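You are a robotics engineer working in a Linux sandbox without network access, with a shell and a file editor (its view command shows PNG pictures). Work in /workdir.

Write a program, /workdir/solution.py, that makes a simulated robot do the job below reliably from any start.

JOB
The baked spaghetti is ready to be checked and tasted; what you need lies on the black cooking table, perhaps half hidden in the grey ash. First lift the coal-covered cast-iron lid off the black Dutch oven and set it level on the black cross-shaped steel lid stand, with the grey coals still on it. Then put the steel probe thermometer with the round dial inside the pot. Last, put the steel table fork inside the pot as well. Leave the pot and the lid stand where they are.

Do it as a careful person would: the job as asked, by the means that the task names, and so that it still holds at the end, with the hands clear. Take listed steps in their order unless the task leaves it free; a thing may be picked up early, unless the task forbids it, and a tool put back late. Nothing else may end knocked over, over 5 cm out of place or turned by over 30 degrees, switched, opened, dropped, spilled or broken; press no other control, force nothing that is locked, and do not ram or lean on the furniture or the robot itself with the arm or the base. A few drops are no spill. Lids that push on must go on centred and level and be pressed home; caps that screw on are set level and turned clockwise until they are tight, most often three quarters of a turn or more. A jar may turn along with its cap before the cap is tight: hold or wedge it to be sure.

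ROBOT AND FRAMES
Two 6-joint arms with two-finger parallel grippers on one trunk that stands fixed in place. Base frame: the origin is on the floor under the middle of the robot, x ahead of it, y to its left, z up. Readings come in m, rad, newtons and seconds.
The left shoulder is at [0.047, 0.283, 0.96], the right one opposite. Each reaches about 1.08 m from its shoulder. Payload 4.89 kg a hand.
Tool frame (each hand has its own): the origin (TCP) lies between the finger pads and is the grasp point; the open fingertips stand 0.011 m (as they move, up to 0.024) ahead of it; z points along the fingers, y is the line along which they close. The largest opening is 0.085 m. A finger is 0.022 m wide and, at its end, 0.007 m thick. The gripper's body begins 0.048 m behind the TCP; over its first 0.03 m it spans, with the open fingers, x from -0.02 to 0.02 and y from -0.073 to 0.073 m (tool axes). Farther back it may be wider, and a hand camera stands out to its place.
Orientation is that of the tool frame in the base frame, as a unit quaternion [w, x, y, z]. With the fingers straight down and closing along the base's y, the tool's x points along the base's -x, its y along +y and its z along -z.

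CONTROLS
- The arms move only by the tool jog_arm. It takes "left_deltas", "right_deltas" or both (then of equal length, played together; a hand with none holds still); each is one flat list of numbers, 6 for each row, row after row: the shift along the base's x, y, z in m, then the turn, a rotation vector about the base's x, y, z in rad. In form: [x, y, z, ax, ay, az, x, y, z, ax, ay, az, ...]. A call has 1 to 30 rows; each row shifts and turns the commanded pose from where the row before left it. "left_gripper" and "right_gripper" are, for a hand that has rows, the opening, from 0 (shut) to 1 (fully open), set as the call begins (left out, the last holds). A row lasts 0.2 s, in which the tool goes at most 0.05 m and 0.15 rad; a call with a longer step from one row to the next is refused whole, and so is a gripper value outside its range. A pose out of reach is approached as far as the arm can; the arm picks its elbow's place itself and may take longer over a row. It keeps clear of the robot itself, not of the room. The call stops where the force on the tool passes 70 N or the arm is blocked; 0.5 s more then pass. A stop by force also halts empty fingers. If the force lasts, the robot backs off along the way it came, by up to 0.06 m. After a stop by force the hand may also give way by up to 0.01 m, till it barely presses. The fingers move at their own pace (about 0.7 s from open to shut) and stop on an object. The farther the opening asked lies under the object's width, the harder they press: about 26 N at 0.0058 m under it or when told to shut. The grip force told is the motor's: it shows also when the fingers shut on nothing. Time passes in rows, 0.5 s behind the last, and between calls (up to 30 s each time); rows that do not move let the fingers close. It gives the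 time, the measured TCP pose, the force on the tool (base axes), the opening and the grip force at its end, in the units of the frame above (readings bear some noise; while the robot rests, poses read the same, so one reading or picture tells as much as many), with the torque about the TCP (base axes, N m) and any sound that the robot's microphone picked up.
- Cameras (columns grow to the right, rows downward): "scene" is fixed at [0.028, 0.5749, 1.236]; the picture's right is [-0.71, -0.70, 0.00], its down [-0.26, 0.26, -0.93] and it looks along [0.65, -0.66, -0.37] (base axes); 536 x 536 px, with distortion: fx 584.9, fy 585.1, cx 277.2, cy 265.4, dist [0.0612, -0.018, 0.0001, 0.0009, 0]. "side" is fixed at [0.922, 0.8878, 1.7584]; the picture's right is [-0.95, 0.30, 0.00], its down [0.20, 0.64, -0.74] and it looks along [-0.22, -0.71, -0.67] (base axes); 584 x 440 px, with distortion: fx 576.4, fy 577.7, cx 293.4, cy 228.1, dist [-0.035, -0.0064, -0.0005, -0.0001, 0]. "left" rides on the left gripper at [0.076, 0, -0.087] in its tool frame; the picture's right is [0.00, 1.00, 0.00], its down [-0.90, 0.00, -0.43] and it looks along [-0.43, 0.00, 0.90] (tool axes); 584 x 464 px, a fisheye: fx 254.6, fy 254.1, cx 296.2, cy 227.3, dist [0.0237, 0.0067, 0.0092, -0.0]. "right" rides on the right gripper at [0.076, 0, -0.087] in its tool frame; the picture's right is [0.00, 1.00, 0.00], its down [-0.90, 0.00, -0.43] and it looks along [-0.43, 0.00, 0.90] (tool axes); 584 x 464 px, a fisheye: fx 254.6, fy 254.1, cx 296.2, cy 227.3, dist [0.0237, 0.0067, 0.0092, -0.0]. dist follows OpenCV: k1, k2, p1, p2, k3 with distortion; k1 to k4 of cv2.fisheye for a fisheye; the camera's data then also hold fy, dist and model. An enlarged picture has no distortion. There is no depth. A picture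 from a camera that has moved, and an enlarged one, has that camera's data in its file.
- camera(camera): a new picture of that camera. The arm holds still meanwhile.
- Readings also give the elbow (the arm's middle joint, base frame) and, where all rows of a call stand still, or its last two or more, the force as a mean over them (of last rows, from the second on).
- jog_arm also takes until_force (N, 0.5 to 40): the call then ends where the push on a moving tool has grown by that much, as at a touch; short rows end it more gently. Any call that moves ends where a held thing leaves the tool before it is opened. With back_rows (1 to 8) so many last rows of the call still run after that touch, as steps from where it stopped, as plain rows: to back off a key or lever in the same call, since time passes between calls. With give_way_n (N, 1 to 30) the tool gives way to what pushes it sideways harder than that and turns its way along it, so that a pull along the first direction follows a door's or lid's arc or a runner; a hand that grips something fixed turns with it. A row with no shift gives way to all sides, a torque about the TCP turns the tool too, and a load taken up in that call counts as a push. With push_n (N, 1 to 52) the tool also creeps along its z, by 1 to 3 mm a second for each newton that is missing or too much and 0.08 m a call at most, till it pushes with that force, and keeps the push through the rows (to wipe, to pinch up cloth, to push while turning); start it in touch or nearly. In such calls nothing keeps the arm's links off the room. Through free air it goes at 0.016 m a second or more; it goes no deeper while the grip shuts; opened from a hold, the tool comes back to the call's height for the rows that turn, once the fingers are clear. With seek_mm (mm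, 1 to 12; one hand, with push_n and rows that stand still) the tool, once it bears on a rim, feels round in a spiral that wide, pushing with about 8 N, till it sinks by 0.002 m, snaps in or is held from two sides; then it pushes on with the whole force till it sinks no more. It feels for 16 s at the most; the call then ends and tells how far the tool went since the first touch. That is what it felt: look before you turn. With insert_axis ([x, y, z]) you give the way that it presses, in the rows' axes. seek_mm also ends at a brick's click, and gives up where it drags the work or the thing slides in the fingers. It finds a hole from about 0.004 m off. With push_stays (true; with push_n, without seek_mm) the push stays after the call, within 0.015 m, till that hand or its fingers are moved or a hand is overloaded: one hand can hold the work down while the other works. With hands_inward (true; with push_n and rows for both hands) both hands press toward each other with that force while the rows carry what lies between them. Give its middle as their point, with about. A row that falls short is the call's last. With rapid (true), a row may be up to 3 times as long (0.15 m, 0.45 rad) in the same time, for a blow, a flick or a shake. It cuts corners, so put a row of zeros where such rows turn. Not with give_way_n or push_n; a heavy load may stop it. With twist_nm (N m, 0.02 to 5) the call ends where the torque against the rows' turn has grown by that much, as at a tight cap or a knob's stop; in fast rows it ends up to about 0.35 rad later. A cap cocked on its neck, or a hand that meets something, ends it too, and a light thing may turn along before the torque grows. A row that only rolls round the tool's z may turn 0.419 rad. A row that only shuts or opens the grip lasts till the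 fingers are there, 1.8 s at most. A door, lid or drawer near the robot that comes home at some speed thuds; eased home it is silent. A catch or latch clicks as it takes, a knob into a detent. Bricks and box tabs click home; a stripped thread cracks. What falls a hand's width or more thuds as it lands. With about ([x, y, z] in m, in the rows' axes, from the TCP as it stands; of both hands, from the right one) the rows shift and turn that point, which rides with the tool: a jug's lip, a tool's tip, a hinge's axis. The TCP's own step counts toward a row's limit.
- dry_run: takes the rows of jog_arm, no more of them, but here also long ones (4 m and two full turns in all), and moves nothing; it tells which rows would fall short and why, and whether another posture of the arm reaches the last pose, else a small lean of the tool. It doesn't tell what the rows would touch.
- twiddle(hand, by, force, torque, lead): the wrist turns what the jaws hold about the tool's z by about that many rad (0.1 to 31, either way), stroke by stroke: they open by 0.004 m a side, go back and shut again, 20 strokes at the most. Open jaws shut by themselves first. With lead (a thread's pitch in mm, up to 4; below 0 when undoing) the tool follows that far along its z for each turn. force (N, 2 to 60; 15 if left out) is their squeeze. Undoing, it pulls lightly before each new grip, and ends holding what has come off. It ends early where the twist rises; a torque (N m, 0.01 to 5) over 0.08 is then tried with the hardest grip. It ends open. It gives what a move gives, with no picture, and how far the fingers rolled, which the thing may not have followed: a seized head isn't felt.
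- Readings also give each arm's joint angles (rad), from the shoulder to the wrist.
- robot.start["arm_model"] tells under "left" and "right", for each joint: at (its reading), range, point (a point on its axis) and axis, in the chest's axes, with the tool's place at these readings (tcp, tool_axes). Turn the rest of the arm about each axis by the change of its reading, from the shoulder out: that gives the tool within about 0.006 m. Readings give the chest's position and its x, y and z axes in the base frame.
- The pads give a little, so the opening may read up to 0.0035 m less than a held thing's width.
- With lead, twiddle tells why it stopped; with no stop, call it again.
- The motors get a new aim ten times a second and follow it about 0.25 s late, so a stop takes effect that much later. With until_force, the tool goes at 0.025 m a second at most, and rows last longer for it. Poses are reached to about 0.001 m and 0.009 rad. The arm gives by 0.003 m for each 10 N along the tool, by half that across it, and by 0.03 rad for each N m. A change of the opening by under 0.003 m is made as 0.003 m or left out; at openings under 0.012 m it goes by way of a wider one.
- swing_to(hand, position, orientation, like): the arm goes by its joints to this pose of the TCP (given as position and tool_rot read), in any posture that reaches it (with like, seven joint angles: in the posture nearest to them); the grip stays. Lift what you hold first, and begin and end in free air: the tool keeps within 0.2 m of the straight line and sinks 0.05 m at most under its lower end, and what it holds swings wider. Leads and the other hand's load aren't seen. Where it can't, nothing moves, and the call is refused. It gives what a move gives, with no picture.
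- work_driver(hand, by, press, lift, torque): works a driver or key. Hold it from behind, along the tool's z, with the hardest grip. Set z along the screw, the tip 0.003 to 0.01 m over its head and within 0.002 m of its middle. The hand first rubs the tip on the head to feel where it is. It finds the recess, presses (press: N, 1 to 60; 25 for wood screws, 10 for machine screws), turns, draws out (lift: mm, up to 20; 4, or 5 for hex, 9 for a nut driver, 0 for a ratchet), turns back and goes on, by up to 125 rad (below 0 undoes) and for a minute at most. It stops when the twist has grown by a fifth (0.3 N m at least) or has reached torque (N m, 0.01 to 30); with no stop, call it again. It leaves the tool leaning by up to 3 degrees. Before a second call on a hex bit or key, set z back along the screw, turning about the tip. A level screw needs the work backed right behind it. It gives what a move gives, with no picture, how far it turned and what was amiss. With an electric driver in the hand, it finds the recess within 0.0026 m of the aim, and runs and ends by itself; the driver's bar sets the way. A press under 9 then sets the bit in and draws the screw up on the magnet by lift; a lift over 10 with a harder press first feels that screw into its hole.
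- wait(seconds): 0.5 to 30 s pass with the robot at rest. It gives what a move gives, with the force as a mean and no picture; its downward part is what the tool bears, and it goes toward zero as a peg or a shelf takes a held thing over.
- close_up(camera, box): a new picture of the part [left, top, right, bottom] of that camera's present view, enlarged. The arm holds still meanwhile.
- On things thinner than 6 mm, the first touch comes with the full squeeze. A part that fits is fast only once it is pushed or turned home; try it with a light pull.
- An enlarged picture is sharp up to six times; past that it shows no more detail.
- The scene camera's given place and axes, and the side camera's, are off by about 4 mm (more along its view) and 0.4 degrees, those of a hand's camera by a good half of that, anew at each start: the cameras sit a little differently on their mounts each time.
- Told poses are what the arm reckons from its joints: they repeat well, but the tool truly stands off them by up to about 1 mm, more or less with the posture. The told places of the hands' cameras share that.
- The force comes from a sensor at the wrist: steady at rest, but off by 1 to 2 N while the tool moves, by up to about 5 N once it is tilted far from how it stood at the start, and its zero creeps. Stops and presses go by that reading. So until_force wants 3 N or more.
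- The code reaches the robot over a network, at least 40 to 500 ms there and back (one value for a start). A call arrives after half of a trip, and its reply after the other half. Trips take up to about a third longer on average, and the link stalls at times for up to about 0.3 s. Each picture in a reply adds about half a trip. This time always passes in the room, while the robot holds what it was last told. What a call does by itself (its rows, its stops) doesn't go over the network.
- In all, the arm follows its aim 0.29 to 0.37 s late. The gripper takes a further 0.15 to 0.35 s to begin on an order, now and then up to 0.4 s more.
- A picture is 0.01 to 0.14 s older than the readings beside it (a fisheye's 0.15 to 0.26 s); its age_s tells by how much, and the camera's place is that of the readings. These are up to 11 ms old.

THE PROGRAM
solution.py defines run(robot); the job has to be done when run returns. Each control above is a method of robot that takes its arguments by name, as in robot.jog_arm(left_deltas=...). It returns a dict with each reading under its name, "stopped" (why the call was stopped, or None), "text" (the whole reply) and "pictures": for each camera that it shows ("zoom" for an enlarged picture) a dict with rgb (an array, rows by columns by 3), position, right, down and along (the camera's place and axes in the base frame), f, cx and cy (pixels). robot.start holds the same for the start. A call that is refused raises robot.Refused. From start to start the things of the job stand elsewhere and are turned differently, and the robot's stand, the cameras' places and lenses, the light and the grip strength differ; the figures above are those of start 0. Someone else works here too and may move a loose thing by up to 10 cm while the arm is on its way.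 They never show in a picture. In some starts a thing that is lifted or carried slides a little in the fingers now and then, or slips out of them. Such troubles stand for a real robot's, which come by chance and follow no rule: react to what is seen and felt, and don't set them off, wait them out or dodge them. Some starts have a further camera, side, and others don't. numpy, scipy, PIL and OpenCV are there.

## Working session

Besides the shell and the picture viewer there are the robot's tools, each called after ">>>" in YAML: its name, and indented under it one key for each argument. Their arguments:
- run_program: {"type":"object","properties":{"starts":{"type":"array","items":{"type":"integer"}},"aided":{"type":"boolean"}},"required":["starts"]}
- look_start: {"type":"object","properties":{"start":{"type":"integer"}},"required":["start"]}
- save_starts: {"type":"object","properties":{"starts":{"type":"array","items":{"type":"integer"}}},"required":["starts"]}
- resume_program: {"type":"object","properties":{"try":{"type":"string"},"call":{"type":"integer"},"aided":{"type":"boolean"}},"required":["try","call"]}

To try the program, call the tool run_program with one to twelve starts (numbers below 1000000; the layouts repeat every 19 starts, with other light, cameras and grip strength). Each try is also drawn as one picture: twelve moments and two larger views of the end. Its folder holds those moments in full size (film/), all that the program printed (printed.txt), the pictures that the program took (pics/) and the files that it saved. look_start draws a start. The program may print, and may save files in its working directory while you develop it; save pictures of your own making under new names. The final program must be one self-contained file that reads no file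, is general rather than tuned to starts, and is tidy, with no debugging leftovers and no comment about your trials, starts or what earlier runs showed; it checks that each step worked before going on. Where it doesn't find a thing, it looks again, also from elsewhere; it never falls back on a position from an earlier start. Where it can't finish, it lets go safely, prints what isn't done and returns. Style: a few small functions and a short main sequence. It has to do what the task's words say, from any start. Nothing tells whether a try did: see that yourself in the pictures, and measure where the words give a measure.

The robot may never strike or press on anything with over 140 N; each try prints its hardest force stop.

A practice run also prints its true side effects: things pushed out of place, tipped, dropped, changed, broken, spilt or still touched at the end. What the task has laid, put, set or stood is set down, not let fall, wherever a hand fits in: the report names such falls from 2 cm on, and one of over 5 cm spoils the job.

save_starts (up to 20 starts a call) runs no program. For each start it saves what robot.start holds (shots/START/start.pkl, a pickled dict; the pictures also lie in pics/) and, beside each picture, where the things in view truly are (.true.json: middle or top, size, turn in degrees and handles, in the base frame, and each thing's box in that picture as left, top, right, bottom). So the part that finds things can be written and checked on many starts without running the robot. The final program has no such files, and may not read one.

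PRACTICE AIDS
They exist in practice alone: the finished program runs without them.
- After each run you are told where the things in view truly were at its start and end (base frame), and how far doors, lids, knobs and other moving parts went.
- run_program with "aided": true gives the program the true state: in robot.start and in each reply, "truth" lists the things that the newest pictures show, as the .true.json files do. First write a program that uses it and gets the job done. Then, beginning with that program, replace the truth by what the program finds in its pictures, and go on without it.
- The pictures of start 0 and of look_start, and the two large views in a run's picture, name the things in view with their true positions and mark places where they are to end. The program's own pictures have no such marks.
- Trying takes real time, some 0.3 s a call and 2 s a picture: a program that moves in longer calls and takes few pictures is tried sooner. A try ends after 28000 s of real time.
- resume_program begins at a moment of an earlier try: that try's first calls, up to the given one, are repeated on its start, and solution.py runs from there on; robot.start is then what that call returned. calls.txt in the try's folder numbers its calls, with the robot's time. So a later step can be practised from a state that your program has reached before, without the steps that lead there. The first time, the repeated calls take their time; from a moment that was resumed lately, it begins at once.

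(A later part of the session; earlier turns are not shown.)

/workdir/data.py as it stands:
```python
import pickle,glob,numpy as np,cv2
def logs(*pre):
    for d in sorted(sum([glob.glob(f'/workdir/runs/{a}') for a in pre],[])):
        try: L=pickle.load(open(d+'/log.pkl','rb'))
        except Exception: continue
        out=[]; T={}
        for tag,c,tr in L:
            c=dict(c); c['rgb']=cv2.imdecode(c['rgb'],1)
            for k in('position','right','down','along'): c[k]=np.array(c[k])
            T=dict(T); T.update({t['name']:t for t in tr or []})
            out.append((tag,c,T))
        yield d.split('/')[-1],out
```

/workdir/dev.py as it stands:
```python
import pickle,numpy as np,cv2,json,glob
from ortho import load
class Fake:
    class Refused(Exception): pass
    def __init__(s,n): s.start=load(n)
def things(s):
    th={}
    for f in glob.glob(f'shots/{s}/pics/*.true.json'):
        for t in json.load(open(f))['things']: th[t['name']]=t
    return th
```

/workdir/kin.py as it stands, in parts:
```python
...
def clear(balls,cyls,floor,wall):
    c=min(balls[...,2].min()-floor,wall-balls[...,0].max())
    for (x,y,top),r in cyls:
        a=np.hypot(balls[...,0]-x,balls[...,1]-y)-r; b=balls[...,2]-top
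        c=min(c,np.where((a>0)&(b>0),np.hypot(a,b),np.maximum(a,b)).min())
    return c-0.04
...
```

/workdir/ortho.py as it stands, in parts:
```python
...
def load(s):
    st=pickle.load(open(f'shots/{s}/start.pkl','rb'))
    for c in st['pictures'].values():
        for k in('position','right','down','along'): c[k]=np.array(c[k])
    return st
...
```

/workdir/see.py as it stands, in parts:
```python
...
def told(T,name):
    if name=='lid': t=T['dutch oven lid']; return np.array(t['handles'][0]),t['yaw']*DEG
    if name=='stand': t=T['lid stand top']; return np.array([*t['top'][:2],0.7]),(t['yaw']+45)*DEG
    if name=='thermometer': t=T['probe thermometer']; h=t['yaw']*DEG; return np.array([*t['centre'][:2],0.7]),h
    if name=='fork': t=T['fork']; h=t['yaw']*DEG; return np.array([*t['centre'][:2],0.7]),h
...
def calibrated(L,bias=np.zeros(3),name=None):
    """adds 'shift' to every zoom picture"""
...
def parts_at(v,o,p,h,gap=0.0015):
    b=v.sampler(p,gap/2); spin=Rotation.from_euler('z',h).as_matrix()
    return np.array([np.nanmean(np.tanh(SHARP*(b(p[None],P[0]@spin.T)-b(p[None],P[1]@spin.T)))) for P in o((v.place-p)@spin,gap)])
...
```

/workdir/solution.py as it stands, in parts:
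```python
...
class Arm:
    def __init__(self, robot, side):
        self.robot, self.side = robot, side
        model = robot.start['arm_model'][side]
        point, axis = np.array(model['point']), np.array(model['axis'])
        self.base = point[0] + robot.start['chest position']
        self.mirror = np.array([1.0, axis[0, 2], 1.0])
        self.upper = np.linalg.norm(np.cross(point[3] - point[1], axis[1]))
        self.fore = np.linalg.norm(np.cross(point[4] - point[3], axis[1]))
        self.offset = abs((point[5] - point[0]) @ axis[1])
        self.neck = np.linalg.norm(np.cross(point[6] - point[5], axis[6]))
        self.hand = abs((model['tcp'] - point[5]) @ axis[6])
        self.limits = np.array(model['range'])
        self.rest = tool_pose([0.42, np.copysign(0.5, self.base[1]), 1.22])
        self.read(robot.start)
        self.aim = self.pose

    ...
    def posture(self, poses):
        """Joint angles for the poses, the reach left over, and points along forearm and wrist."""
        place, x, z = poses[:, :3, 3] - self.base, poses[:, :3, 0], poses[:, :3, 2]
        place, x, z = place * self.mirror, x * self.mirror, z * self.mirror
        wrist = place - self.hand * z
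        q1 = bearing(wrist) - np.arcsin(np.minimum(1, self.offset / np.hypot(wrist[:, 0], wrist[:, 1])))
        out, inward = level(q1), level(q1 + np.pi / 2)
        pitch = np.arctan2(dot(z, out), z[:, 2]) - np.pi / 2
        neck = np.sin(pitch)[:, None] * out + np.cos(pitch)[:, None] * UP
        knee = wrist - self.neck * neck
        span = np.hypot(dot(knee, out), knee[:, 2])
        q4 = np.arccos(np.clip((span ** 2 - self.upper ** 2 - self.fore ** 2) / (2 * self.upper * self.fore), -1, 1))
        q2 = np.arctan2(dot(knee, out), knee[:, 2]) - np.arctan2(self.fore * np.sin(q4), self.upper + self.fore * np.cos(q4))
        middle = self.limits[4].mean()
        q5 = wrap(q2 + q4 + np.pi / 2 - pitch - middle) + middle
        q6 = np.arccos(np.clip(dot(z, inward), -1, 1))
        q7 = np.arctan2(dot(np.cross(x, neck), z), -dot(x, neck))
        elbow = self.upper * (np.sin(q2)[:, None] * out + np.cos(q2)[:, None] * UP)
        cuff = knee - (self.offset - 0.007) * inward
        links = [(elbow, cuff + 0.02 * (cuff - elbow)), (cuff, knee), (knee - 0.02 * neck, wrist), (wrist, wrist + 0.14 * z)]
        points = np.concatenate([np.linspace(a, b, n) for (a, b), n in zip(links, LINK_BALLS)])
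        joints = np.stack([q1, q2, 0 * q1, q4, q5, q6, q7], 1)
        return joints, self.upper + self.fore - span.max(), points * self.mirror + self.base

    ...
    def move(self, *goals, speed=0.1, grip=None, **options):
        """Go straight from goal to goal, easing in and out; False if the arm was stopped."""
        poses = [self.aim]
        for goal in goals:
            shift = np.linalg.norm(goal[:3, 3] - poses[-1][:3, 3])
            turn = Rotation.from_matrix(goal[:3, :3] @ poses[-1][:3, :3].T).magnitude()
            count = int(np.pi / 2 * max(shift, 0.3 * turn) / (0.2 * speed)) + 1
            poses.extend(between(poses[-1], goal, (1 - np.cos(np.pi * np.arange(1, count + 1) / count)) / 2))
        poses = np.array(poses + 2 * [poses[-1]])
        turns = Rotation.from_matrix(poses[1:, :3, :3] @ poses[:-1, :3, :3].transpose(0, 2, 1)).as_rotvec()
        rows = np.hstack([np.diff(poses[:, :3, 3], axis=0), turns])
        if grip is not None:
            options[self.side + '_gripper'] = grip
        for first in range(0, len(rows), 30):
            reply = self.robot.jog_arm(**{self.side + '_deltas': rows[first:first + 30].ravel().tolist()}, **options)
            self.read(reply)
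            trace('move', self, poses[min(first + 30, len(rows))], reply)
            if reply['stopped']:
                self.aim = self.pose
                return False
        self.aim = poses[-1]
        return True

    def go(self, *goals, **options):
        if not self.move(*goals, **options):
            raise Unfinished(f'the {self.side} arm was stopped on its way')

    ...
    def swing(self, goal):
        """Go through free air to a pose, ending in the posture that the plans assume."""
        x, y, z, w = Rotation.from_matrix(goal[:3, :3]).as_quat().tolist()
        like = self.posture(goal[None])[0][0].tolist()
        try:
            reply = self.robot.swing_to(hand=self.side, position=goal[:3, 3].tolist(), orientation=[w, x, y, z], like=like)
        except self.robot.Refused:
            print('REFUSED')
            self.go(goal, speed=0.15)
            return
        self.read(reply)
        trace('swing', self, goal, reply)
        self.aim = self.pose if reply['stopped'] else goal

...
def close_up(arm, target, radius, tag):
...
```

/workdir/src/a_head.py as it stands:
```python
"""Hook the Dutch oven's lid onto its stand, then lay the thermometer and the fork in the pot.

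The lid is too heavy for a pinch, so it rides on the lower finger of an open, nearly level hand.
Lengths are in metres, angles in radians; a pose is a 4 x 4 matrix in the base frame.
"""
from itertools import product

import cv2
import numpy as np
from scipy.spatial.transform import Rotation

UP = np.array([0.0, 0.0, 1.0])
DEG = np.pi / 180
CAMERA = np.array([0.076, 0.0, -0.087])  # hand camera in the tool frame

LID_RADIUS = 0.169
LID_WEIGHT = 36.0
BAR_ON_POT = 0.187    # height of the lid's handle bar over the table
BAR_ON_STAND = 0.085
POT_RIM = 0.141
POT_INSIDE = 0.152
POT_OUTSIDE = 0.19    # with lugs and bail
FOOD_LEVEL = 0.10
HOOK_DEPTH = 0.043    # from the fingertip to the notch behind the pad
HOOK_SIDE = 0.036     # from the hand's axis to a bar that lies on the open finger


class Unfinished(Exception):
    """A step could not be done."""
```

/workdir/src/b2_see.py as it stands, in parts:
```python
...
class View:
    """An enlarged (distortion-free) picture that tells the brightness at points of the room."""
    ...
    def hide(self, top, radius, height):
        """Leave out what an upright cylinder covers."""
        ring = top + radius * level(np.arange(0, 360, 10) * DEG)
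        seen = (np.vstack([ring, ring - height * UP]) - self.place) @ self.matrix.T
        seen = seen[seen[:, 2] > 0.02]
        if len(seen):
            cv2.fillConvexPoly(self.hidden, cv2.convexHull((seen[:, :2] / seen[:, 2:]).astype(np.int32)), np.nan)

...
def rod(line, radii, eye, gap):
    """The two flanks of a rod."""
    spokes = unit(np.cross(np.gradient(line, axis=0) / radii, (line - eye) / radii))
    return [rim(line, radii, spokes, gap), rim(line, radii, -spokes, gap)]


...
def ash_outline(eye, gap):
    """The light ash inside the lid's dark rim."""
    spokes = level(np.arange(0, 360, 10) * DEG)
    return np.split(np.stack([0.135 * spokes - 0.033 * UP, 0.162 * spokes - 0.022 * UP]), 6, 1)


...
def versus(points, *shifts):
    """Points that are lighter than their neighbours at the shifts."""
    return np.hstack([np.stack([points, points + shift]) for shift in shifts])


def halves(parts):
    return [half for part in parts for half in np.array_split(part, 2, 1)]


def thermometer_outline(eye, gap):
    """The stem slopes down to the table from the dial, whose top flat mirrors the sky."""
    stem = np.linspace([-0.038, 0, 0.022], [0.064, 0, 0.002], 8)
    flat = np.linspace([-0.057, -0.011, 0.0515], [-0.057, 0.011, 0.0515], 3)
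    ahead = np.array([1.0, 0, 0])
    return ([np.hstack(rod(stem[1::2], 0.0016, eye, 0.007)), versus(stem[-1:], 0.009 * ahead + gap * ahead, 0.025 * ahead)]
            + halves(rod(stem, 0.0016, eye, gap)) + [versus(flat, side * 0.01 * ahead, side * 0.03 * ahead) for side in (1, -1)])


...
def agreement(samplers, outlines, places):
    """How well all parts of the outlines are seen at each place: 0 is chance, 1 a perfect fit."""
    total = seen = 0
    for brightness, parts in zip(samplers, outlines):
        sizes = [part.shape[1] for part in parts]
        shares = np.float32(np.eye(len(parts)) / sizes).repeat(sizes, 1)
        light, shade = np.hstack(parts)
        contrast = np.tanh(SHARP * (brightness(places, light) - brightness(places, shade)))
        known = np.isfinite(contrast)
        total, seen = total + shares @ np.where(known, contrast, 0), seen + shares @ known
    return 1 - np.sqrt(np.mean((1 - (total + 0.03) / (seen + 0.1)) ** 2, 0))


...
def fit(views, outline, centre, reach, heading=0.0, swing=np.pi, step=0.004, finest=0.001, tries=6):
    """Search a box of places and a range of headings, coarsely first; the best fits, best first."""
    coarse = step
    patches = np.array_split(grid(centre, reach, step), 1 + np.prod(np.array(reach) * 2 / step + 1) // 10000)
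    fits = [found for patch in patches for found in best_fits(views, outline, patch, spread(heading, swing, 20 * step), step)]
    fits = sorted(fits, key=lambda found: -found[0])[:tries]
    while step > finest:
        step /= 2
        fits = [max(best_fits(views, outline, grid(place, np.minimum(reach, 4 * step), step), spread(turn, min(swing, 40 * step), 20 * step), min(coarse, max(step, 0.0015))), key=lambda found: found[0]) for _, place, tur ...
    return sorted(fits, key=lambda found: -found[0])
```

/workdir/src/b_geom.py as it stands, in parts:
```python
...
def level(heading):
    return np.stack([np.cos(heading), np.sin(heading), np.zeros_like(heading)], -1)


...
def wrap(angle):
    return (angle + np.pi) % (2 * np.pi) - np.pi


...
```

View /workdir/v/a.png

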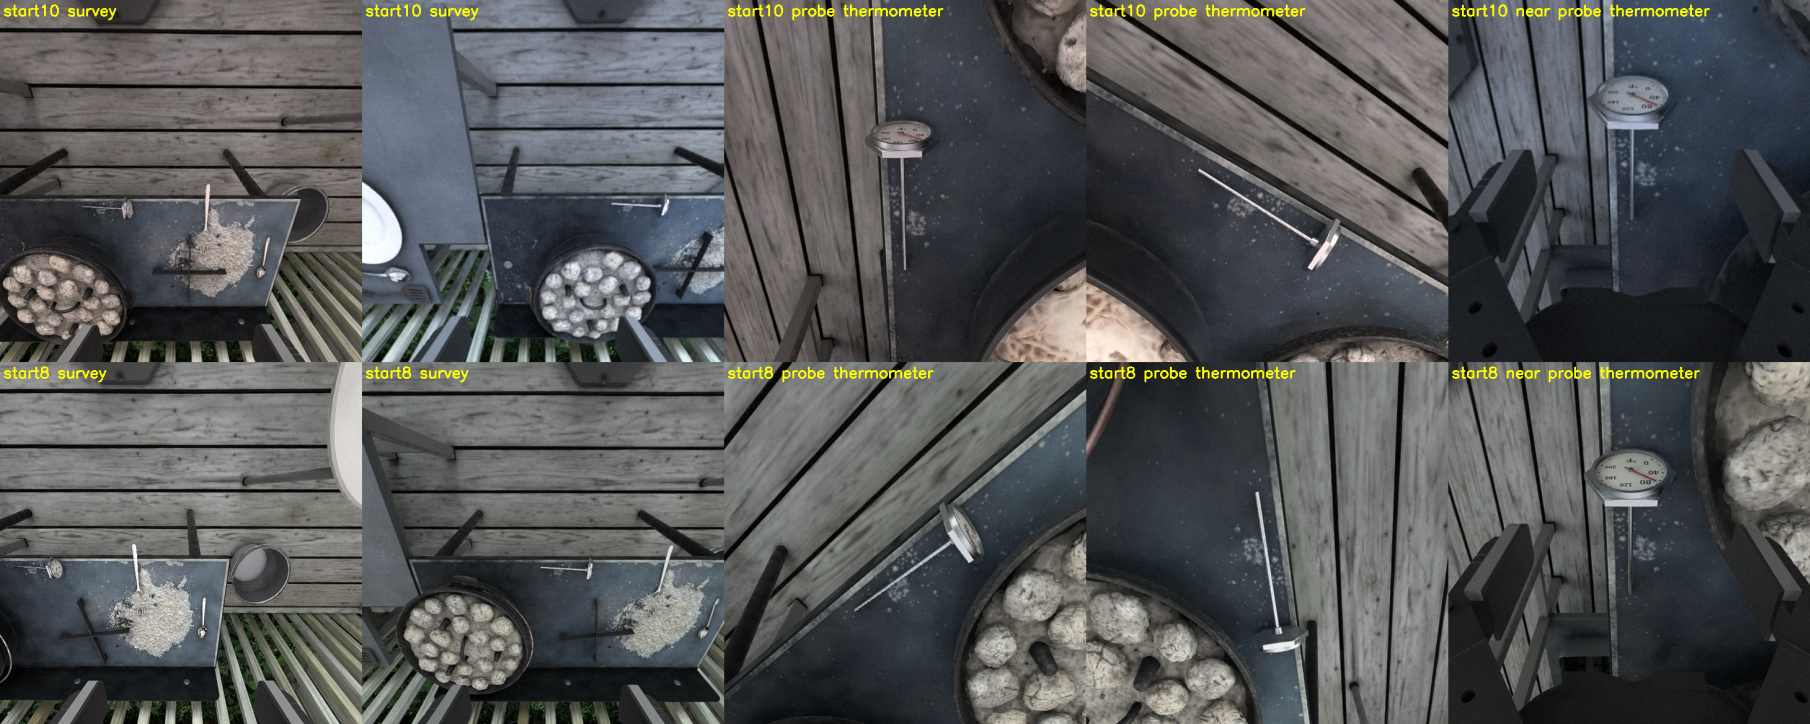

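```bash
cd /workdir && tail -12 runs/021_start4/trace.txt | cut -c1-190; echo; tail -12 runs/021_start10/trace.txt| cut -c1-190; echo; cat runs/022_start4/printed.txt | cut -c1-200 | tail -30; echo; cat runs/023_start4/printed.txt | cut -c1-200| tail -30; cat runs/021_start1/calls.txt | head -12 | cut -c1-200; python3 -c "
import json;print(json.load(open('runs/021_start1/pics/003_zoom.json')));print(json.load(open('runs/021_start1/pics/002_left.json')))"
```

```text
138.7 swing r [ 0.859 -0.326  1.061] e [ 0.  0. -0.] f [ 1.5  0.  -0.5] g 0.08 
140.9 swing r [ 0.419 -0.5    1.22 ] e [-1.  0.  0.] f [ 0.6 -1.3  0.4] g 0.08 
142.8 swing l [0.704 0.235 0.979] e [-0. -0.  0.] f [ 0.2  0.2 -0.8] g 0.0852 
146.5 swing l [0.687 0.185 0.979] e [-0.  1.  0.] f [0.4 0.4 0.5] g 0.0852 
151.2 swing l [0.42 0.5  1.22] e [ 0.  0. -0.] f [ 0.2 -0.5  0.1] g 0.0852 
153.8 swing r [0.642 0.206 0.964] e [-0.  1. -1.] f [ 0.5 -0.5  0. ] g 0.08 
156.7 move r [0.643 0.205 0.805] e [ 0.  0. -0.] f [1.2 0.5 0.8] g 0.04 
158.9 move r [0.643 0.205 0.755] e [0. 0. 0.] f [1.3 0.2 0.3] g 0.04 
164.4 move r [0.643 0.205 0.722] e [1. 0. 3.] f [ 1.2 -0.1  0.9] g 0.04 ight hand): the force on the tool changed by as much as was asked; the commanded pose now 
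165.8 move r [0.643 0.205 0.724] e [-0.  0. -0.] f [1.2 0.1 0.1] g 0.04 
168.8 grip r [0.643 0.205 0.724] e [-0.  0. -0.] f [ 1.2  0.1 -0.2] g 0.0112 
171.0 move r [0.575 0.219 0.729] e [  59.  -13. -176.] f [ 1.5 -0.2  0.7] g 0.0 ght hand): the held thing left the tool; the commanded pose is now the measured one

138.9 grip r [ 0.876 -0.066  0.823] e [-0.  0. -1.] f [0.2 0.5 0.6] g 0.0804 
141.9 move r [ 0.874 -0.066  0.976] e [ -1.  -0. -46.] f [0.9 0.5 0.8] g 0.0804 
144.5 swing r [ 0.912 -0.098  1.064] e [-0. -0. -1.] f [0.9 1.  0.8] g 0.0804 
147.3 swing r [ 0.42  -0.499  1.22 ] e [-0.  1. -0.] f [1.2 0.7 0.9] g 0.0804 
149.2 swing l [0.75  0.334 0.979] e [ 0.  0. -0.] f [-0.3  0.8 -0.5] g 0.0853 
152.9 swing l [0.741 0.281 0.98 ] e [-0.  0.  1.] f [-0.5  0.  -0.2] g 0.0853 
155.9 swing l [0.693 0.305 0.968] e [-0.  0.  0.] f [-0.1 -1.6 -0.3] g 0.0853 
158.8 move l [0.694 0.305 0.808] e [0. 0. 0.] f [-0.3 -1.2  0.1] g 0.04 
160.9 move l [0.693 0.305 0.758] e [-0.  0.  0.] f [-0.7 -0.2  0.3] g 0.04 
166.8 move l [0.693 0.305 0.722] e [-0.  0.  0.] f [-1.  -0.4 -1. ] g 0.04 
169.7 grip l [0.693 0.306 0.723] e [-1.  1.  1.] f [-1.6  0.3  2.8] g 0.0108 
172.6 move l [0.576 0.33  0.727] e [   9.   -2. -181.] f [-1.1 -0.4  0.3] g 0.0 eft hand): the held thing left the tool; the commanded pose is now the measured one

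time_s: 168.8
left_position: [0.4198, 0.5003, 1.2203]
left_tool_rot: [-0.001, 0.0, 1.0, -0.001]
left_force: [-0.2, 0.1, 0.7]
left_mean force: [-0.18, 0.21, 0.77]
left_wrist_torque: [-0.01, -0.01, 0.02]
left_finger_gap: 0.0852
left_grasp_force: 0.1
left_joint angles: [-0.592, -0.323, 0.0, 1.637, 1.311, 1.571, -0.592]
left_elbow: [-0.048, 0.339, 1.363]
right_position: [0.6426, 0.2052, 0.7237]
right_tool_rot: [0.104, 0.0, 0.995, -0.001]
right_force: [1.2, 0.1, -0.2]
right_mean force: [1.17, 0.01, 0.16]
right_wrist_torque: [-0.01, 0.17, -0.02]
right_finger_gap: 0.0112
right_grasp_force: 33.6
right_joint angles: [0.702, 1.101, 0.0, 1.026, 2.286, 1.707, 0.691]
right_elbow: [0.3448, -0.1699, 1.152]
0 True [0.642 0.205 0.727] [ 1.  -0.1  0.1] 0.0112  [0.71, 0.205, 0.713]
1 True [0.643 0.205 0.729] [ 1.2 -0.3 -0.3] 0.0112  [0.71, 0.205, 0.715]
2 True [0.631 0.208 0.729] [ 0.8 -0.2 -0.8] 0.0112  [0.699, 0.208, 0.715]
3 False [0.619 0.21  0.729] [ 1.8 -0.3  1. ] 0.0  [0.691, 0.209, 0.709]
4 True [0.607 0.213 0.73 ] [ 1.2 -0.4  0.4] 0.0  [0.691, 0.209, 0.709]
5 True [0.595 0.216 0.729] [ 1.1 -0.1  0.4] 0.0  [0.691, 0.209, 0.709]
6 True [0.583 0.218 0.73 ] [ 1.3 -0.2 -0.2] 0.0  [0.691, 0.209, 0.709]
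7 True [0.57  0.221 0.729] [ 1.3 -1.4  0.2] 0.0  [0.691, 0.209, 0.709]

True [0.626 0.205 0.714]
0 True [0.626 0.205 0.716] [ 0.9  0.5 -0.3] 0.0115 (array([ 0.084, -0.   , -0.004]), 1)
1 True [0.626 0.205 0.719] [ 0.2 -0.1 -0.1] 0.0115 (array([ 0.084, -0.   , -0.004]), 1)
2 True [0.614 0.207 0.719] [ 0.3 -0.6  0.2] 0.0115 (array([ 0.084, -0.   , -0.004]), 1)
3 True [0.603 0.21  0.719] [ 1.3 -0.4  0.2] 0.0115 (array([ 0.085, -0.001, -0.008]), 0)
4 True [0.59  0.213 0.718] [ 0.3 -0.1  0.6] 0.0115 (array([ 0.085, -0.001, -0.007]), 0)
5 True [0.578 0.215 0.718] [ 1.2 -0.3  0.8] 0.0115 (array([ 0.085, -0.001, -0.007]), 0)
6 True [0.566 0.218 0.718] [ 0.7  0.3 -0.1] 0.0115 (array([ 0.086, -0.001, -0.007]), 0)
7 True [0.554 0.221 0.719] [ 0.8 -1.   1.2] 0.0115 (array([ 0.085, -0.001, -0.007]), 0)
8 True [0.525 0.221 0.718] [ 1.6 -0.9 -0.3] 0.0115 (array([ 0.085, -0.001, -0.007]), 0)
9 True [0.495 0.22  0.719] [ 1.1 -0.3  0.2] 0.0115 (array([ 0.085, -0.   , -0.008]), 0)
10 True [0.494 0.22  0.759] [ 0.6 -0.6 -0.1] 0.0115 (array([ 0.085, -0.   , -0.008]), 0)
11 True [0.494 0.22  0.799] [ 1.1  1.  -0.7] 0.0115 (array([ 0.085, -0.   , -0.008]), 0)
12 True [0.494 0.22  0.839] [-0.1 -0.5 -0.3] 0.0115 (array([ 0.085, -0.001, -0.008]), 0)
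13 True [0.494 0.22  0.879] [ 1.   0.3 -0.5] 0.0115 (array([ 0.085, -0.   , -0.008]), 0)
1 1.3 s swing_to
2 1.7 s camera
3 2.4 s close_up
4 4.1 s swing_to
5 4.5 s camera
6 5.1 s close_up
7 7.3 s swing_to
8 9.2 s swing_to
9 9.6 s camera
10 10.2 s close_up
11 14.1 s swing_to
12 14.6 s camera
{'position': [0.5455, 0.2294, 1.3147], 'right': [-0.001, 1.0, 0.0017], 'down': [0.7934, -0.0003, 0.6086], 'along': [0.6086, 0.002, -0.7934], 'f': 345.5, 'cx': 293.7, 'cy': 468.7, 'age_s': 0.236}
{'position': [0.5455, 0.2292, 1.3147], 'right': [-0.0009, 1.0, 0.002], 'down': [0.7934, -0.0005, 0.6086], 'along': [0.6086, 0.0022, -0.7934], 'f': 254.6, 'cx': 296.2, 'cy': 227.3, 'fy': 254.1, 'dist': [0.0237, 0.0067, 0.0092, -0.0], 'model': 'fisheye', 'age_s': 0.233}
```

```bash
cd /workdir && python3 -c "
from ortho import load
import numpy as np
for s in range(19):
    r=load(s); p=r['pictures']
    print(s,[(k,round(p[k]['f']),p[k]['rgb'].shape[:2],p[k].get('model','')[:4]) for k in('left','right')],np.round(np.array(p['left']['position'])-r['left_position'],4),r['left_tool_rot'],np.round(r['left_position'],2),np.round(r['right_position'],2),np.round(r['chest position'],3),'side' in p)
"
sed -i 's/(total + 0.03) \/ (seen + 0.1)/(total + 0.1 * UNSEEN) \/ (seen + 0.1)/; s/^SHARP=3/SHARP=3; UNSEEN=0.3/' src/b2_see.py
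cat > t9.py <<'E'
from see import *
import see,sys
for n,L in list(logs('019*','020_start2','020_start6','021_*'))[int(sys.argv[1])::2]:
    L=calibrated(L,np.zeros(3),n); print(n[4:].ljust(8),end='')
    for tags in('stand','fork'):
        C=[(c,T) for tag,c,T in L if tag==tags]
        if not C: continue
        views=[View(c,c['shift']) for c,_ in C]; T=C[-1][1]; p,h=told(T,'fork')
        for v in views: v.hide(told(T,'lid')[0]-0.02*UP,0.172,0.03)
        for see.UNSEEN in (0.3,0.5,0.65):
            F=fit(views,fork_outline,p+[.02,.01,0],(0.12,0.12,0),tries=40)
            good=[f for f in F if np.linalg.norm(f[1]-p)<0.015 and abs(wrap(f[2]-h))<.3]; bad=[f for f in F if np.linalg.norm(f[1]-p)>0.03]
            print('|',tags[0],'%.2f'%good[0][0] if good else 'MISS','%.2f'%bad[0][0] if bad else '-   ',((good[0][1]-p)[:2]*1000).round() if good and see.UNSEEN==.5 else '',end=' ')
    print()
E
python3 t9.py 0 > v/o0.txt & python3 t9.py 1 > v/o1.txt; wait; cat v/o0.txt v/o1.txt
```

```text
0 [('left', 255, (464, 584), 'fish'), ('right', 255, (464, 584), 'fish')] [-0.0753  0.0001  0.0871] [0.0, 0.0, 1.0, 0.0] [0.51 0.24 1.15] [ 0.53 -0.18  1.17] [ 0.   -0.    0.96] True
1 [('left', 255, (464, 584), 'fish'), ('right', 255, (464, 584), 'fish')] [-0.0754 -0.0008  0.0873] [0.0, 0.0, 1.0, 0.0] [0.61 0.3  1.16] [ 0.53 -0.19  1.18] [ 0.   -0.    0.96] True
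2 [('left', 255, (464, 584), 'fish'), ('right', 255, (464, 584), 'fish')] [-0.0761  0.0001  0.0871] [0.0, 0.0, 1.0, 0.0] [0.53 0.17 1.16] [ 0.54 -0.27  1.14] [-0.   -0.    0.96] True
3 [('left', 255, (464, 584), 'fish'), ('right', 255, (464, 584), 'fish')] [-0.0752 -0.0007  0.0875] [0.0, -0.001, 1.0, 0.0] [0.54 0.15 1.15] [ 0.6  -0.35  1.1 ] [0.   0.   0.96] True
4 [('left', 255, (464, 584), 'fish'), ('right', 255, (464, 584), 'fish')] [-0.0763  0.0004  0.0874] [0.001, 0.0, 1.0, 0.0] [0.53 0.19 1.13] [ 0.48 -0.28  1.19] [-0.    0.    0.96] True
5 [('left', 255, (464, 584), 'fish'), ('right', 255, (464, 584), 'fish')] [-0.0749  0.0004  0.0877] [0.0, 0.0, 1.0, 0.0] [0.56 0.19 1.17] [ 0.5  -0.26  1.18] [-0.   -0.    0.96] True
6 [('left', 255, (464, 584), 'fish'), ('right', 255, (464, 584), 'fish')] [-0.0766  0.0003  0.0877] [0.0, 0.0, 1.0, 0.0] [0.54 0.15 1.12] [ 0.51 -0.24  1.14] [-0.    0.    0.96] True
7 [('left', 255, (464, 584), 'fish'), ('right', 255, (464, 584), 'fish')] [-0.0759 -0.0006  0.087 ] [0.0, 0.0, 1.0, 0.0] [0.53 0.19 1.13] [ 0.51 -0.23  1.18] [ 0.   -0.    0.96] True
8 [('left', 255, (464, 584), 'fish'), ('right', 255, (464, 584), 'fish')] [-0.076  -0.0005  0.0876] [0.0, 0.001, 1.0, 0.0] [0.47 0.05 1.17] [ 0.56 -0.44  1.1 ] [-0.    0.    0.96] True
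9 [('left', 255, (464, 584), 'fish'), ('right', 255, (464, 584), 'fish')] [-0.0753  0.0007  0.0873] [0.0, 0.0, 1.0, 0.0] [0.54 0.15 1.15] [ 0.64 -0.45  1.09] [-0.   -0.    0.96] True
10 [('left', 255, (464, 584), 'fish'), ('right', 255, (464, 584), 'fish')] [-0.0751  0.0007  0.0875] [0.0, 0.001, 1.0, 0.0] [0.59 0.4  1.11] [ 0.41 -0.58  1.09] [-0.   -0.    0.96] True
11 [('left', 255, (464, 584), 'fish'), ('right', 255, (464, 584), 'fish')] [-0.0767 -0.0001  0.0873] [0.0, 0.0, 1.0, 0.0] [0.6  0.14 1.11] [ 0.52 -0.31  1.18] [-0.    0.    0.96] True
12 [('left', 255, (464, 584), 'fish'), ('right', 255, (464, 584), 'fish')] [-0.075  -0.0008  0.0878] [-0.001, -0.003, 1.0, -0.002] [0.55 0.12 1.13] [ 0.51 -0.22  1.19] [-0.    0.    0.96] True
13 [('left', 255, (464, 584), 'fish'), ('right', 255, (464, 584), 'fish')] [-0.0754  0.0009  0.0875] [0.0, 0.0, 1.0, 0.0] [0.6  0.27 1.17] [ 0.59 -0.23  1.13] [0.   0.   0.96] True
14 [('left', 255, (464, 584), 'fish'), ('right', 255, (464, 584), 'fish')] [-0.0764  0.      0.0875] [0.0, 0.0, 1.0, 0.0] [0.54 0.17 1.16] [ 0.55 -0.27  1.15] [-0.   -0.    0.96] True
15 [('left', 255, (464, 584), 'fish'), ('right', 255, (464, 584), 'fish')] [-0.0748  0.0001  0.0874] [0.0, 0.0, 1.0, 0.0] [0.55 0.09 1.09] [ 0.57 -0.44  1.09] [0.   0.   0.96] True
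16 [('left', 255, (464, 584), 'fish'), ('right', 255, (464, 584), 'fish')] [-0.075  -0.0003  0.0872] [0.0, 0.0, 1.0, 0.0] [0.53 0.18 1.13] [ 0.52 -0.38  1.1 ] [-0.   -0.    0.96] True
17 [('left', 255, (464, 584), 'fish'), ('right', 255, (464, 584), 'fish')] [-0.0766 -0.0001  0.0873] [0.001, 0.002, 1.0, 0.0] [0.53 0.18 1.14] [ 0.52 -0.21  1.13] [ 0.   -0.    0.96] True
18 [('left', 255, (464, 584), 'fish'), ('right', 255, (464, 584), 'fish')] [-0.0748 -0.0005  0.0877] [0.001, 0.0, 1.0, 0.0] [0.54 0.16 1.1 ] [ 0.55 -0.24  1.11] [-0.    0.    0.96] True
start0  | s 0.59 0.50  | s MISS 0.63  | s MISS 0.74  | f 0.59 0.50  | f 0.68 0.64 [4. 2.] | f 0.75 0.75  
start6  | s 0.57 0.49  | s MISS 0.63  | s MISS 0.74  | f 0.60 0.45  | f 0.69 0.58 [ 3. -1.] | f 0.75 0.69  
start10 | s 0.54 0.49  | s MISS 0.63  | s MISS 0.74  | f 0.61 0.45  | f 0.70 0.59 [ 3. -1.] | f 0.77 0.70  
start3  | s 0.65 0.49  | s 0.71 0.62 [ 4. -2.] | s MISS 0.73  | f 0.58 0.50  | f 0.67 0.64 [ 1. -1.] | f 0.73 0.75  
start5  | s 0.39 0.48  | s MISS 0.63  | s MISS 0.74  | f 0.51 0.42  | f 0.59 0.55 [ 0. -1.] | f 0.64 0.69  
start8  | s MISS 0.45  | s MISS 0.59  | s MISS 0.69  
start2  | s MISS 0.49  | s MISS 0.63  | s MISS 0.74  | f 0.58 0.45  | f 0.67 0.58 [3. 0.] | f 0.74 0.69  
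start1  | s 0.59 0.51  | s MISS 0.64  | s MISS 0.74  | f 0.61 0.49  | f 0.70 0.63 [-2. -1.] | f 0.76 0.74  
start11 | s 0.62 0.49  | s 0.68 0.62 [ 1. -1.] | s MISS 0.73  | f 0.61 0.49  | f 0.70 0.63 [ 2. -2.] | f 0.77 0.73  
start4  | s MISS 0.50  | s MISS 0.63  | s MISS 0.74  | f 0.59 0.49  | f 0.69 0.63 [ 3. -1.] | f 0.75 0.74  
start7  | s 0.56 0.49  | s 0.61 0.63 [ 1. -2.] | s MISS 0.74  | f 0.60 0.48  | f 0.69 0.62 [ 5. -2.] | f 0.76 0.73  
```

```bash
cd /workdir && cat > t9.py <<'E'
from see import *
import see,sys
def haft(eye,gap,last=-0.036):
    line=np.linspace([-0.091,0,0.006],[last,0,0.006],8)
    radii=np.outer(np.interp(line[:,0],(-0.056,0.014),(0.0052,0.0025)),[1,1,0.2])
    tip=np.array([[-0.095+gap,0,0.006]])
    return [np.hstack(rod(line[::2],radii[::2],eye,0.006)),versus(tip,[-2*gap-0.002,0,0]),versus(tip,[-0.012,0,0],[-0.025,0,0])]+halves(rod(line,radii,eye,gap))
for n,L in list(logs('019*','020_start2','020_start6','021_*'))[int(sys.argv[1])::2]:
    L=calibrated(L,np.zeros(3),n); print(n[4:].ljust(8),end='')
    for tags in('fork','near fork'):
        C=[(c,T) for tag,c,T in L if tag==tags]
        if not C: continue
        views=[View(c,c['shift']) for c,_ in C]; T=C[-1][1]; p,h=told(T,'fork')
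        for v in views: v.hide(told(T,'lid')[0]-0.02*UP,0.172,0.03)
        F=fit(views,haft,p+[.02,.01,0],(0.12,0.12,0),tries=40)
        good=[f for f in F if np.linalg.norm(f[1]-p)<0.015 and abs(wrap(f[2]-h))<.3]; bad=[f for f in F if np.linalg.norm(f[1]-p)>0.03]
        g=good[0] if good else None
        print('|',tags[0],'%.2f'%g[0] if good else 'MISS','%.2f'%bad[0][0]+str((bad[0][1]-p)[:2].round(2)) if bad else '-   ',(((g[1]-.082*level(g[2])-p+.082*level(h))[:2]*1000).round(),round(float(wrap(g[2]-h)/DEG))) if good else '',parts_at(views[0],haft,g[1],g[2]).round(1),end=' ')
    print()
E
python3 t9.py 0 > v/o0.txt & python3 t9.py 1 > v/o1.txt; wait; cat v/o0.txt v/o1.txt
```

```text
start0  | f 0.69 0.61[ 0.05 -0.05] (array([0., 1.]), -2) [1.  0.9 1.  1.  1.  0.7 0.9] | n 0.89 0.76[-0.05  0.01] (array([-2., -0.]), 2) [1.  0.9 0.9 1.  1.  1.  0.9] 
start6  | f 0.83 0.55[-0.11 -0.  ] (array([-1.,  0.]), -2) [0.9 0.9 0.9 0.9 0.8 0.6 0.9] | n 0.91 0.74[-0.05  0.01] (array([-2., -1.]), 1) [1. 1. 1. 1. 1. 1. 1.] 
start10 | f 0.85 0.63[-0.05 -0.1 ] (array([ 1., -0.]), -1) [0.8 1.  0.9 1.  0.9 0.9 0.5] | n 0.92 0.76[-0.05  0.01] (array([-2., -1.]), 1) [1.  1.  1.  1.  1.  1.  0.9] 
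start3  | f 0.77 0.61[ 0.05 -0.06] (array([ 1., -1.]), 0) [0.9 1.  1.  0.9 1.  0.5 0.8] | n 0.88 0.76[-0.05  0.01] (array([-2., -0.]), 2) [1.  0.8 0.9 1.  1.  1.  0.9] 
start5  | f 0.74 0.53[-0.06  0.03] (array([ 1., -0.]), -1) [0.8 0.8 0.8 0.7 0.4 0.8 0.9] | n 0.90 0.75[-0.05  0.01] (array([ 0., -1.]), 1) [1.  1.  1.  1.  1.  1.  0.9] 
start8  
start2  | f 0.91 0.57[-0.08 -0.09] (array([-1.,  1.]), 0) [1.  1.  0.9 1.  0.9 1.  0.9] | n 0.92 0.75[-0.05  0.01] (array([-3., -0.]), 2) [1. 1. 1. 1. 1. 1. 1.] 
start1  | f 0.87 0.58[ 0.04 -0.07] (array([-2.,  0.]), -2) [1.  0.9 0.9 1.  1.  0.8 1. ] | n 0.91 0.73[-0.05  0.01] (array([-2., -1.]), 1) [1. 1. 1. 1. 1. 1. 1.] 
start11 | f 0.79 0.61[-0.08  0.09] (array([ 0., -0.]), -1) [0.9 0.9 1.  0.8 0.9 0.6 0.9] | n 0.91 0.74[-0.05  0.01] (array([ 0., -2.]), 1) [1.  1.  1.  1.  0.9 1.  1. ] 
start4  | f 0.79 0.59[ 0.06 -0.05] (array([2., 0.]), 0) [0.9 0.8 0.8 0.9 0.9 0.5 1. ] | n 0.89 0.73[-0.05  0.01] (array([-2., -2.]), 1) [0.9 1.  1.  1.  1.  1.  0.9] 
start7  | f 0.77 0.60[ 0.06 -0.06] (array([ 1., -1.]), -1) [0.8 0.7 0.9 0.8 0.8 0.5 0.9] | n 0.91 0.75[-0.05  0.01] (array([-1., -2.]), 1) [1.  1.  1.  1.  1.  1.  0.9] 
```

```bash
cd /workdir && mkdir -p old && cp -r src old/src1 && rm src/* && cat > src/a_head.py <<'E'
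"""Hook the Dutch oven's lid onto its stand, then lay the thermometer and the fork in the pot.

The lid is too heavy for a pinch, so it rides on the lower finger of an open, nearly level hand.
Things are found by fitting their outlines to pictures from the hand cameras.
Lengths are in metres, angles in radians; a pose is a 4 x 4 matrix in the base frame.
"""
from collections import namedtuple
from itertools import product

import cv2
import numpy as np
from scipy.spatial.transform import Rotation

UP = np.array([0.0, 0.0, 1.0])
DEG = np.pi / 180
ATTEMPTS = 4

CAMERA = np.array([0.076, 0.0, -0.087])  # in the tool frame
FULL_OPENING = 0.085
HOOK_DEPTH = 0.043    # from the fingertip to the notch behind the pad
HOOK_SIDE = 0.036     # from the hand's axis to a bar that lies on the open finger

TABLE_HEIGHT = 0.7    # roughly; it is measured with the lid
BAR_ON_POT = 0.187    # the lid's handle bar over the table
BAR_ON_STAND = 0.085
LID_RADIUS = 0.169
LID_WEIGHT = 36.0     # newtons
POT_RIM = 0.141
POT_INSIDE = 0.152
POT_OUTSIDE = 0.19    # with lugs and bail
FOOD_LEVEL = 0.095


class Setback(Exception):
    """An attempt went wrong; the step can be tried again."""


class Unfinished(Exception):
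    """A step cannot be done."""


E
cat > src/b_geom.py <<'E'
# ---------------------------------------------------------------- geometry

def level(heading):
    return np.stack([np.cos(heading), np.sin(heading), np.zeros_like(heading)], -1)


def bearing(vector):
    return np.arctan2(vector[..., 1], vector[..., 0])


def span(vector):
    return np.hypot(vector[..., 0], vector[..., 1])


def dot(a, b):
    return (a * b).sum(-1)


def unit(vector):
    return vector / np.linalg.norm(vector, axis=-1, keepdims=True)


def tool_pose(place, heading=0.0, tilt=0.0, roll=0.0):
    """Fingers down, then tilted toward the heading and rolled about their own axis."""
    pose = np.eye(4)
    pose[:3, :3] = Rotation.from_euler('ZYZ', [heading, np.pi - tilt, roll]).as_matrix()
    pose[:3, 3] = place
    return pose


def shifted(pose, shift):
    pose = pose.copy()
    pose[:3, 3] += shift
    return pose


def between(start, end, shares):
    """Poses on the straight way from start to end."""
    turn = Rotation.from_matrix(end[:3, :3] @ start[:3, :3].T).as_rotvec()
    poses = np.tile(start, (len(shares), 1, 1))
    poses[:, :3, :3] = Rotation.from_rotvec(np.outer(shares, turn)).as_matrix() @ start[:3, :3]
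    poses[:, :3, 3] += np.outer(shares, end[:3, 3] - start[:3, 3])
    return poses


def through(*poses):
    return np.concatenate([between(a, b, np.linspace(0, 1, 9)) for a, b in zip(poses, poses[1:])])


def post(top, radius):
    """Obstacles are upright rings (middle of the top, inner radius, outer radius); a post has no hole."""
    return top, -np.inf, radius


def clearance(points, radii, rings):
    """The least gap between balls and rings."""
    least = np.inf
    for top, inner, outer in rings:
        out, above = span(points - top), (points - top)[..., 2]
        beside = np.maximum(inner - out, out - outer)
        gap = np.where((beside > 0) & (above > 0), np.hypot(beside, above), np.maximum(beside, above))
        least = min(least, (gap - radii).min())
    return least


E
cat > src/c_see.py <<'E'
# ---------------------------------------------------------------- outlines
# An outline is a list of parts. A part holds pairs of points, the first of which looks lighter than the
# second; they lie that gap to either side of the thing's edge, as seen from the eye.

def flanks(line, radii, eye, gap):
    """The two edges of a light rod."""
    across = unit(np.cross(np.gradient(line, axis=0) / radii, (line - eye) / radii))
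    normal = unit(across / radii)
    inward = np.minimum(gap, dot(radii * across, normal))[:, None]
    return [line + side * (radii * across + np.stack([-inward * normal, gap * normal])) for side in (1, -1)]


def versus(points, *shifts):
    return np.hstack([np.stack([points, points + shift]) for shift in shifts])


def halves(parts):
    return [half for part in parts for half in np.array_split(part, 2, 1)]


def dark(parts):
    return [part[::-1] for part in parts]


def pads_outline(eye, gap):
    """The light side faces of the open pads, on a hand that points down."""
    edges = [(np.linspace([-0.011, 0.0425, 0.022], [-0.011, 0.0425, -0.007], 6), [-0.7, 0.7, 0]),
             (np.linspace([-0.011, 0.044, 0.0265], [-0.011, 0.048, 0.0265], 6), [-0.4, 0, -0.9])]
    return [[1, side, 1] * (edge + np.multiply.outer([[gap], [-gap]], normal))
            for side in (1, -1) for edge, normal in edges]


def ash_outline(eye, gap):
    """The light ash inside the lid's dark rim."""
    spokes = level(np.arange(0, 360, 10) * DEG)
    return np.split(np.stack([0.135 * spokes - 0.033 * UP, 0.162 * spokes - 0.022 * UP]), 6, 1)


def handle_outline(eye, gap):
    """The lid's dark arch and the three legs that stand up round it."""
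    arc = level(np.linspace(15, 165, 15) * DEG)[:, [0, 2, 1]]
    arch = np.sign(arc) * np.abs(arc) ** 0.9 * [0.0345, 0, 0.05] - 0.0485 * UP
    legs = [0.085 * level(angle * DEG) - np.outer([0.025, 0.015, 0.005], UP) for angle in (90, 210, 330)]
    return dark(halves(flanks(arch, 0.0047, eye, gap)) + [np.hstack(flanks(leg, 0.0083, eye, gap)) for leg in legs])


def stand_outline(eye, gap):
    arms = [np.outer(np.linspace(0.025, 0.1, 6), level(angle * DEG)) + 0.025 * UP for angle in (0, 90, 180, 270)]
    return dark([flank for arm in arms for flank in flanks(arm, np.array([0.0025, 0.0025, 0.013]), eye, max(gap, 0.004))])


def thermometer_outline(eye, gap):
    """The stem slopes down to the table from the dial, whose top flat mirrors the sky."""
    stem = np.linspace([-0.038, 0, 0.022], [0.064, 0, 0.002], 8)
    flat = np.linspace([-0.057, -0.011, 0.0515], [-0.057, 0.011, 0.0515], 3)
    tip = versus(stem[-1:], [0.009 + gap, 0, 0], [0.025, 0, 0])
    dial = [versus(flat, [side * 0.01, 0, 0], [side * 0.03, 0, 0]) for side in (1, -1)]
    return [np.hstack(flanks(stem[1::2], 0.0016, eye, 0.007)), tip, *dial, *halves(flanks(stem, 0.0016, eye, gap))]


def shaft(first, last, count, eye, gap):
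    """A stretch of the fork's flat shaft."""
    line = np.linspace([first, 0, 0.006], [last, 0, 0.006], count)
    widths = np.interp(line[:, 0], [-0.056, 0.014, 0.036], [0.0052, 0.0025, 0.01])
    return flanks(line, np.outer(widths, [1, 1, 0.2]), eye, gap)


def haft_outline(eye, gap):
    """The end of the fork's handle, which may be all that shows beside the lid."""
    tip = np.array([[gap - 0.095, 0, 0.006]])
    ends = [versus(tip, [-2 * gap - 0.002, 0, 0]), versus(tip, [-0.012, 0, 0], [-0.025, 0, 0])]
    return [np.hstack(shaft(-0.091, -0.044, 4, eye, 0.006)), *ends, *halves(shaft(-0.091, -0.036, 8, eye, gap))]


def fork_outline(eye, gap):
    tines = [np.array([[0.082, y, 0.014], [0.092, y, 0.018]]) for y in (-0.01, -0.0033, 0.0033, 0.01)]
    edges = np.hstack([flank for tine in tines for flank in flanks(tine, 0.0012, eye, min(gap, 0.002))])
    return haft_outline(eye, gap) + shaft(-0.025, 0.035, 6, eye, gap) + halves([edges])


# ---------------------------------------------------------------- fitting outlines to pictures

Fit = namedtuple('Fit', 'score place heading')


class View:
    """An enlarged, distortion-free picture that tells the brightness at points of the room."""

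    def __init__(self, picture, shift):
        self.eye = picture['position'] + shift
        lens = np.array([[picture['f'], 0, picture['cx']], [0, picture['f'], picture['cy']], [0, 0, 1]])
        self.matrix = lens @ [picture['right'], picture['down'], picture['along']]
        self.focal = picture['f']
        self.grey = picture['rgb'].mean(2, dtype=np.float32) + 8
        self.hidden = np.zeros_like(self.grey)

    def hide(self, top, radius, height):
        """Leave out what an upright cylinder covers."""
        ring = top + radius * level(np.arange(0, 360, 10) * DEG)
        seen = (np.vstack([ring, ring - height * UP]) - self.eye) @ self.matrix.T
        seen = seen[seen[:, 2] > 0.02]
        if len(seen):
            cv2.fillConvexPoly(self.hidden, cv2.convexHull(np.int32(seen[:, :2] / seen[:, 2:])), np.nan)

    def sampler(self, centre, blur):
        """A function that gives the log brightness at each offset from each place, NaN where unseen."""
        sigma = max(0.5, blur * self.focal / np.linalg.norm(centre - self.eye))
        image = np.log(cv2.GaussianBlur(self.grey, (0, 0), sigma)) + self.hidden

        def brightness(places, offsets):
            places, offsets = np.float32(self.matrix @ (places - self.eye).T), np.float32(self.matrix @ offsets.T)
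            u, v, w = places[:, None] + offsets[:, :, None]
            return cv2.remap(image, u / w, v / w, cv2.INTER_LINEAR, borderValue=np.nan)
        return brightness


def agreement(samplers, outlines, places):
    """How well all parts of an outline are seen at each place: 0 is chance, 1 a perfect fit."""
    total, seen = 0.03, 0.1  # a part that no view shows counts as a poor match
    for brightness, parts in zip(samplers, outlines):
        sizes = [part.shape[1] for part in parts]
        shares = np.float32(np.eye(len(parts)) / sizes).repeat(sizes, 1)
        light, shade = np.hstack(parts)
        contrast = np.tanh(3 * (brightness(places, light) - brightness(places, shade)))
        known = np.isfinite(contrast)
        total, seen = total + shares @ np.where(known, contrast, 0), seen + shares @ known
    return 1 - np.sqrt(np.mean((1 - total / seen) ** 2, 0))


def spread(centre, reach, step):
    return centre + step * np.arange(-round(reach / step), round(reach / step) + 1)


def scan(views, outline, centre, reach, heading, swing, step, gap):
    """The best fit for each heading and each patch of a box. The outline's first part picks the places to try."""
    grid = np.stack(np.meshgrid(*(spread(c, r, step) for c, r in zip(centre, reach))), -1).reshape(-1, 3)
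    samplers = [view.sampler(centre, gap / 2) for view in views]
    for turn in spread(heading, swing, 20 * step):
        spin = Rotation.from_euler('z', turn).as_matrix()
        outlines = [[part @ spin.T for part in outline((view.eye - centre) @ spin, gap)] for view in views]
        for patch in np.array_split(grid, 1 + len(grid) // 10000):
            likely = patch[np.argsort(agreement(samplers, [parts[:1] for parts in outlines], patch))[-800:]]
            scores = agreement(samplers, outlines, likely)
            yield Fit(scores.max(), likely[scores.argmax()], turn)


def distinct(fits, apart):
    """The fits, best first, without those that lie near a better one."""
    kept = []
    for found in sorted(fits, key=lambda found: -found.score):
        if all(np.linalg.norm(found.place - better.place) > apart for better in kept):
            kept.append(found)
    return kept


def fit(views, outline, centre, reach, heading=0.0, swing=np.pi, step=0.004, finest=0.001):
    """Search a box of places and a range of headings, coarsely first; the best fits, best first."""
    gap = step
    fits = distinct(scan(views, outline, centre, reach, heading, swing, step, gap), 0.02)[:12]
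    while step > finest:
        step /= 2
        gap, reach, swing = min(gap, max(step, 0.0015)), np.minimum(reach, 4 * step), min(swing, 40 * step)
        fits = distinct([finer for _, place, turn in fits
                         for finer in scan(views, outline, place, reach, turn, swing, step, gap)], 0.02)
    return fits


E
cat > src/d_arm.py <<'E'
# ---------------------------------------------------------------- arms

class Arm:
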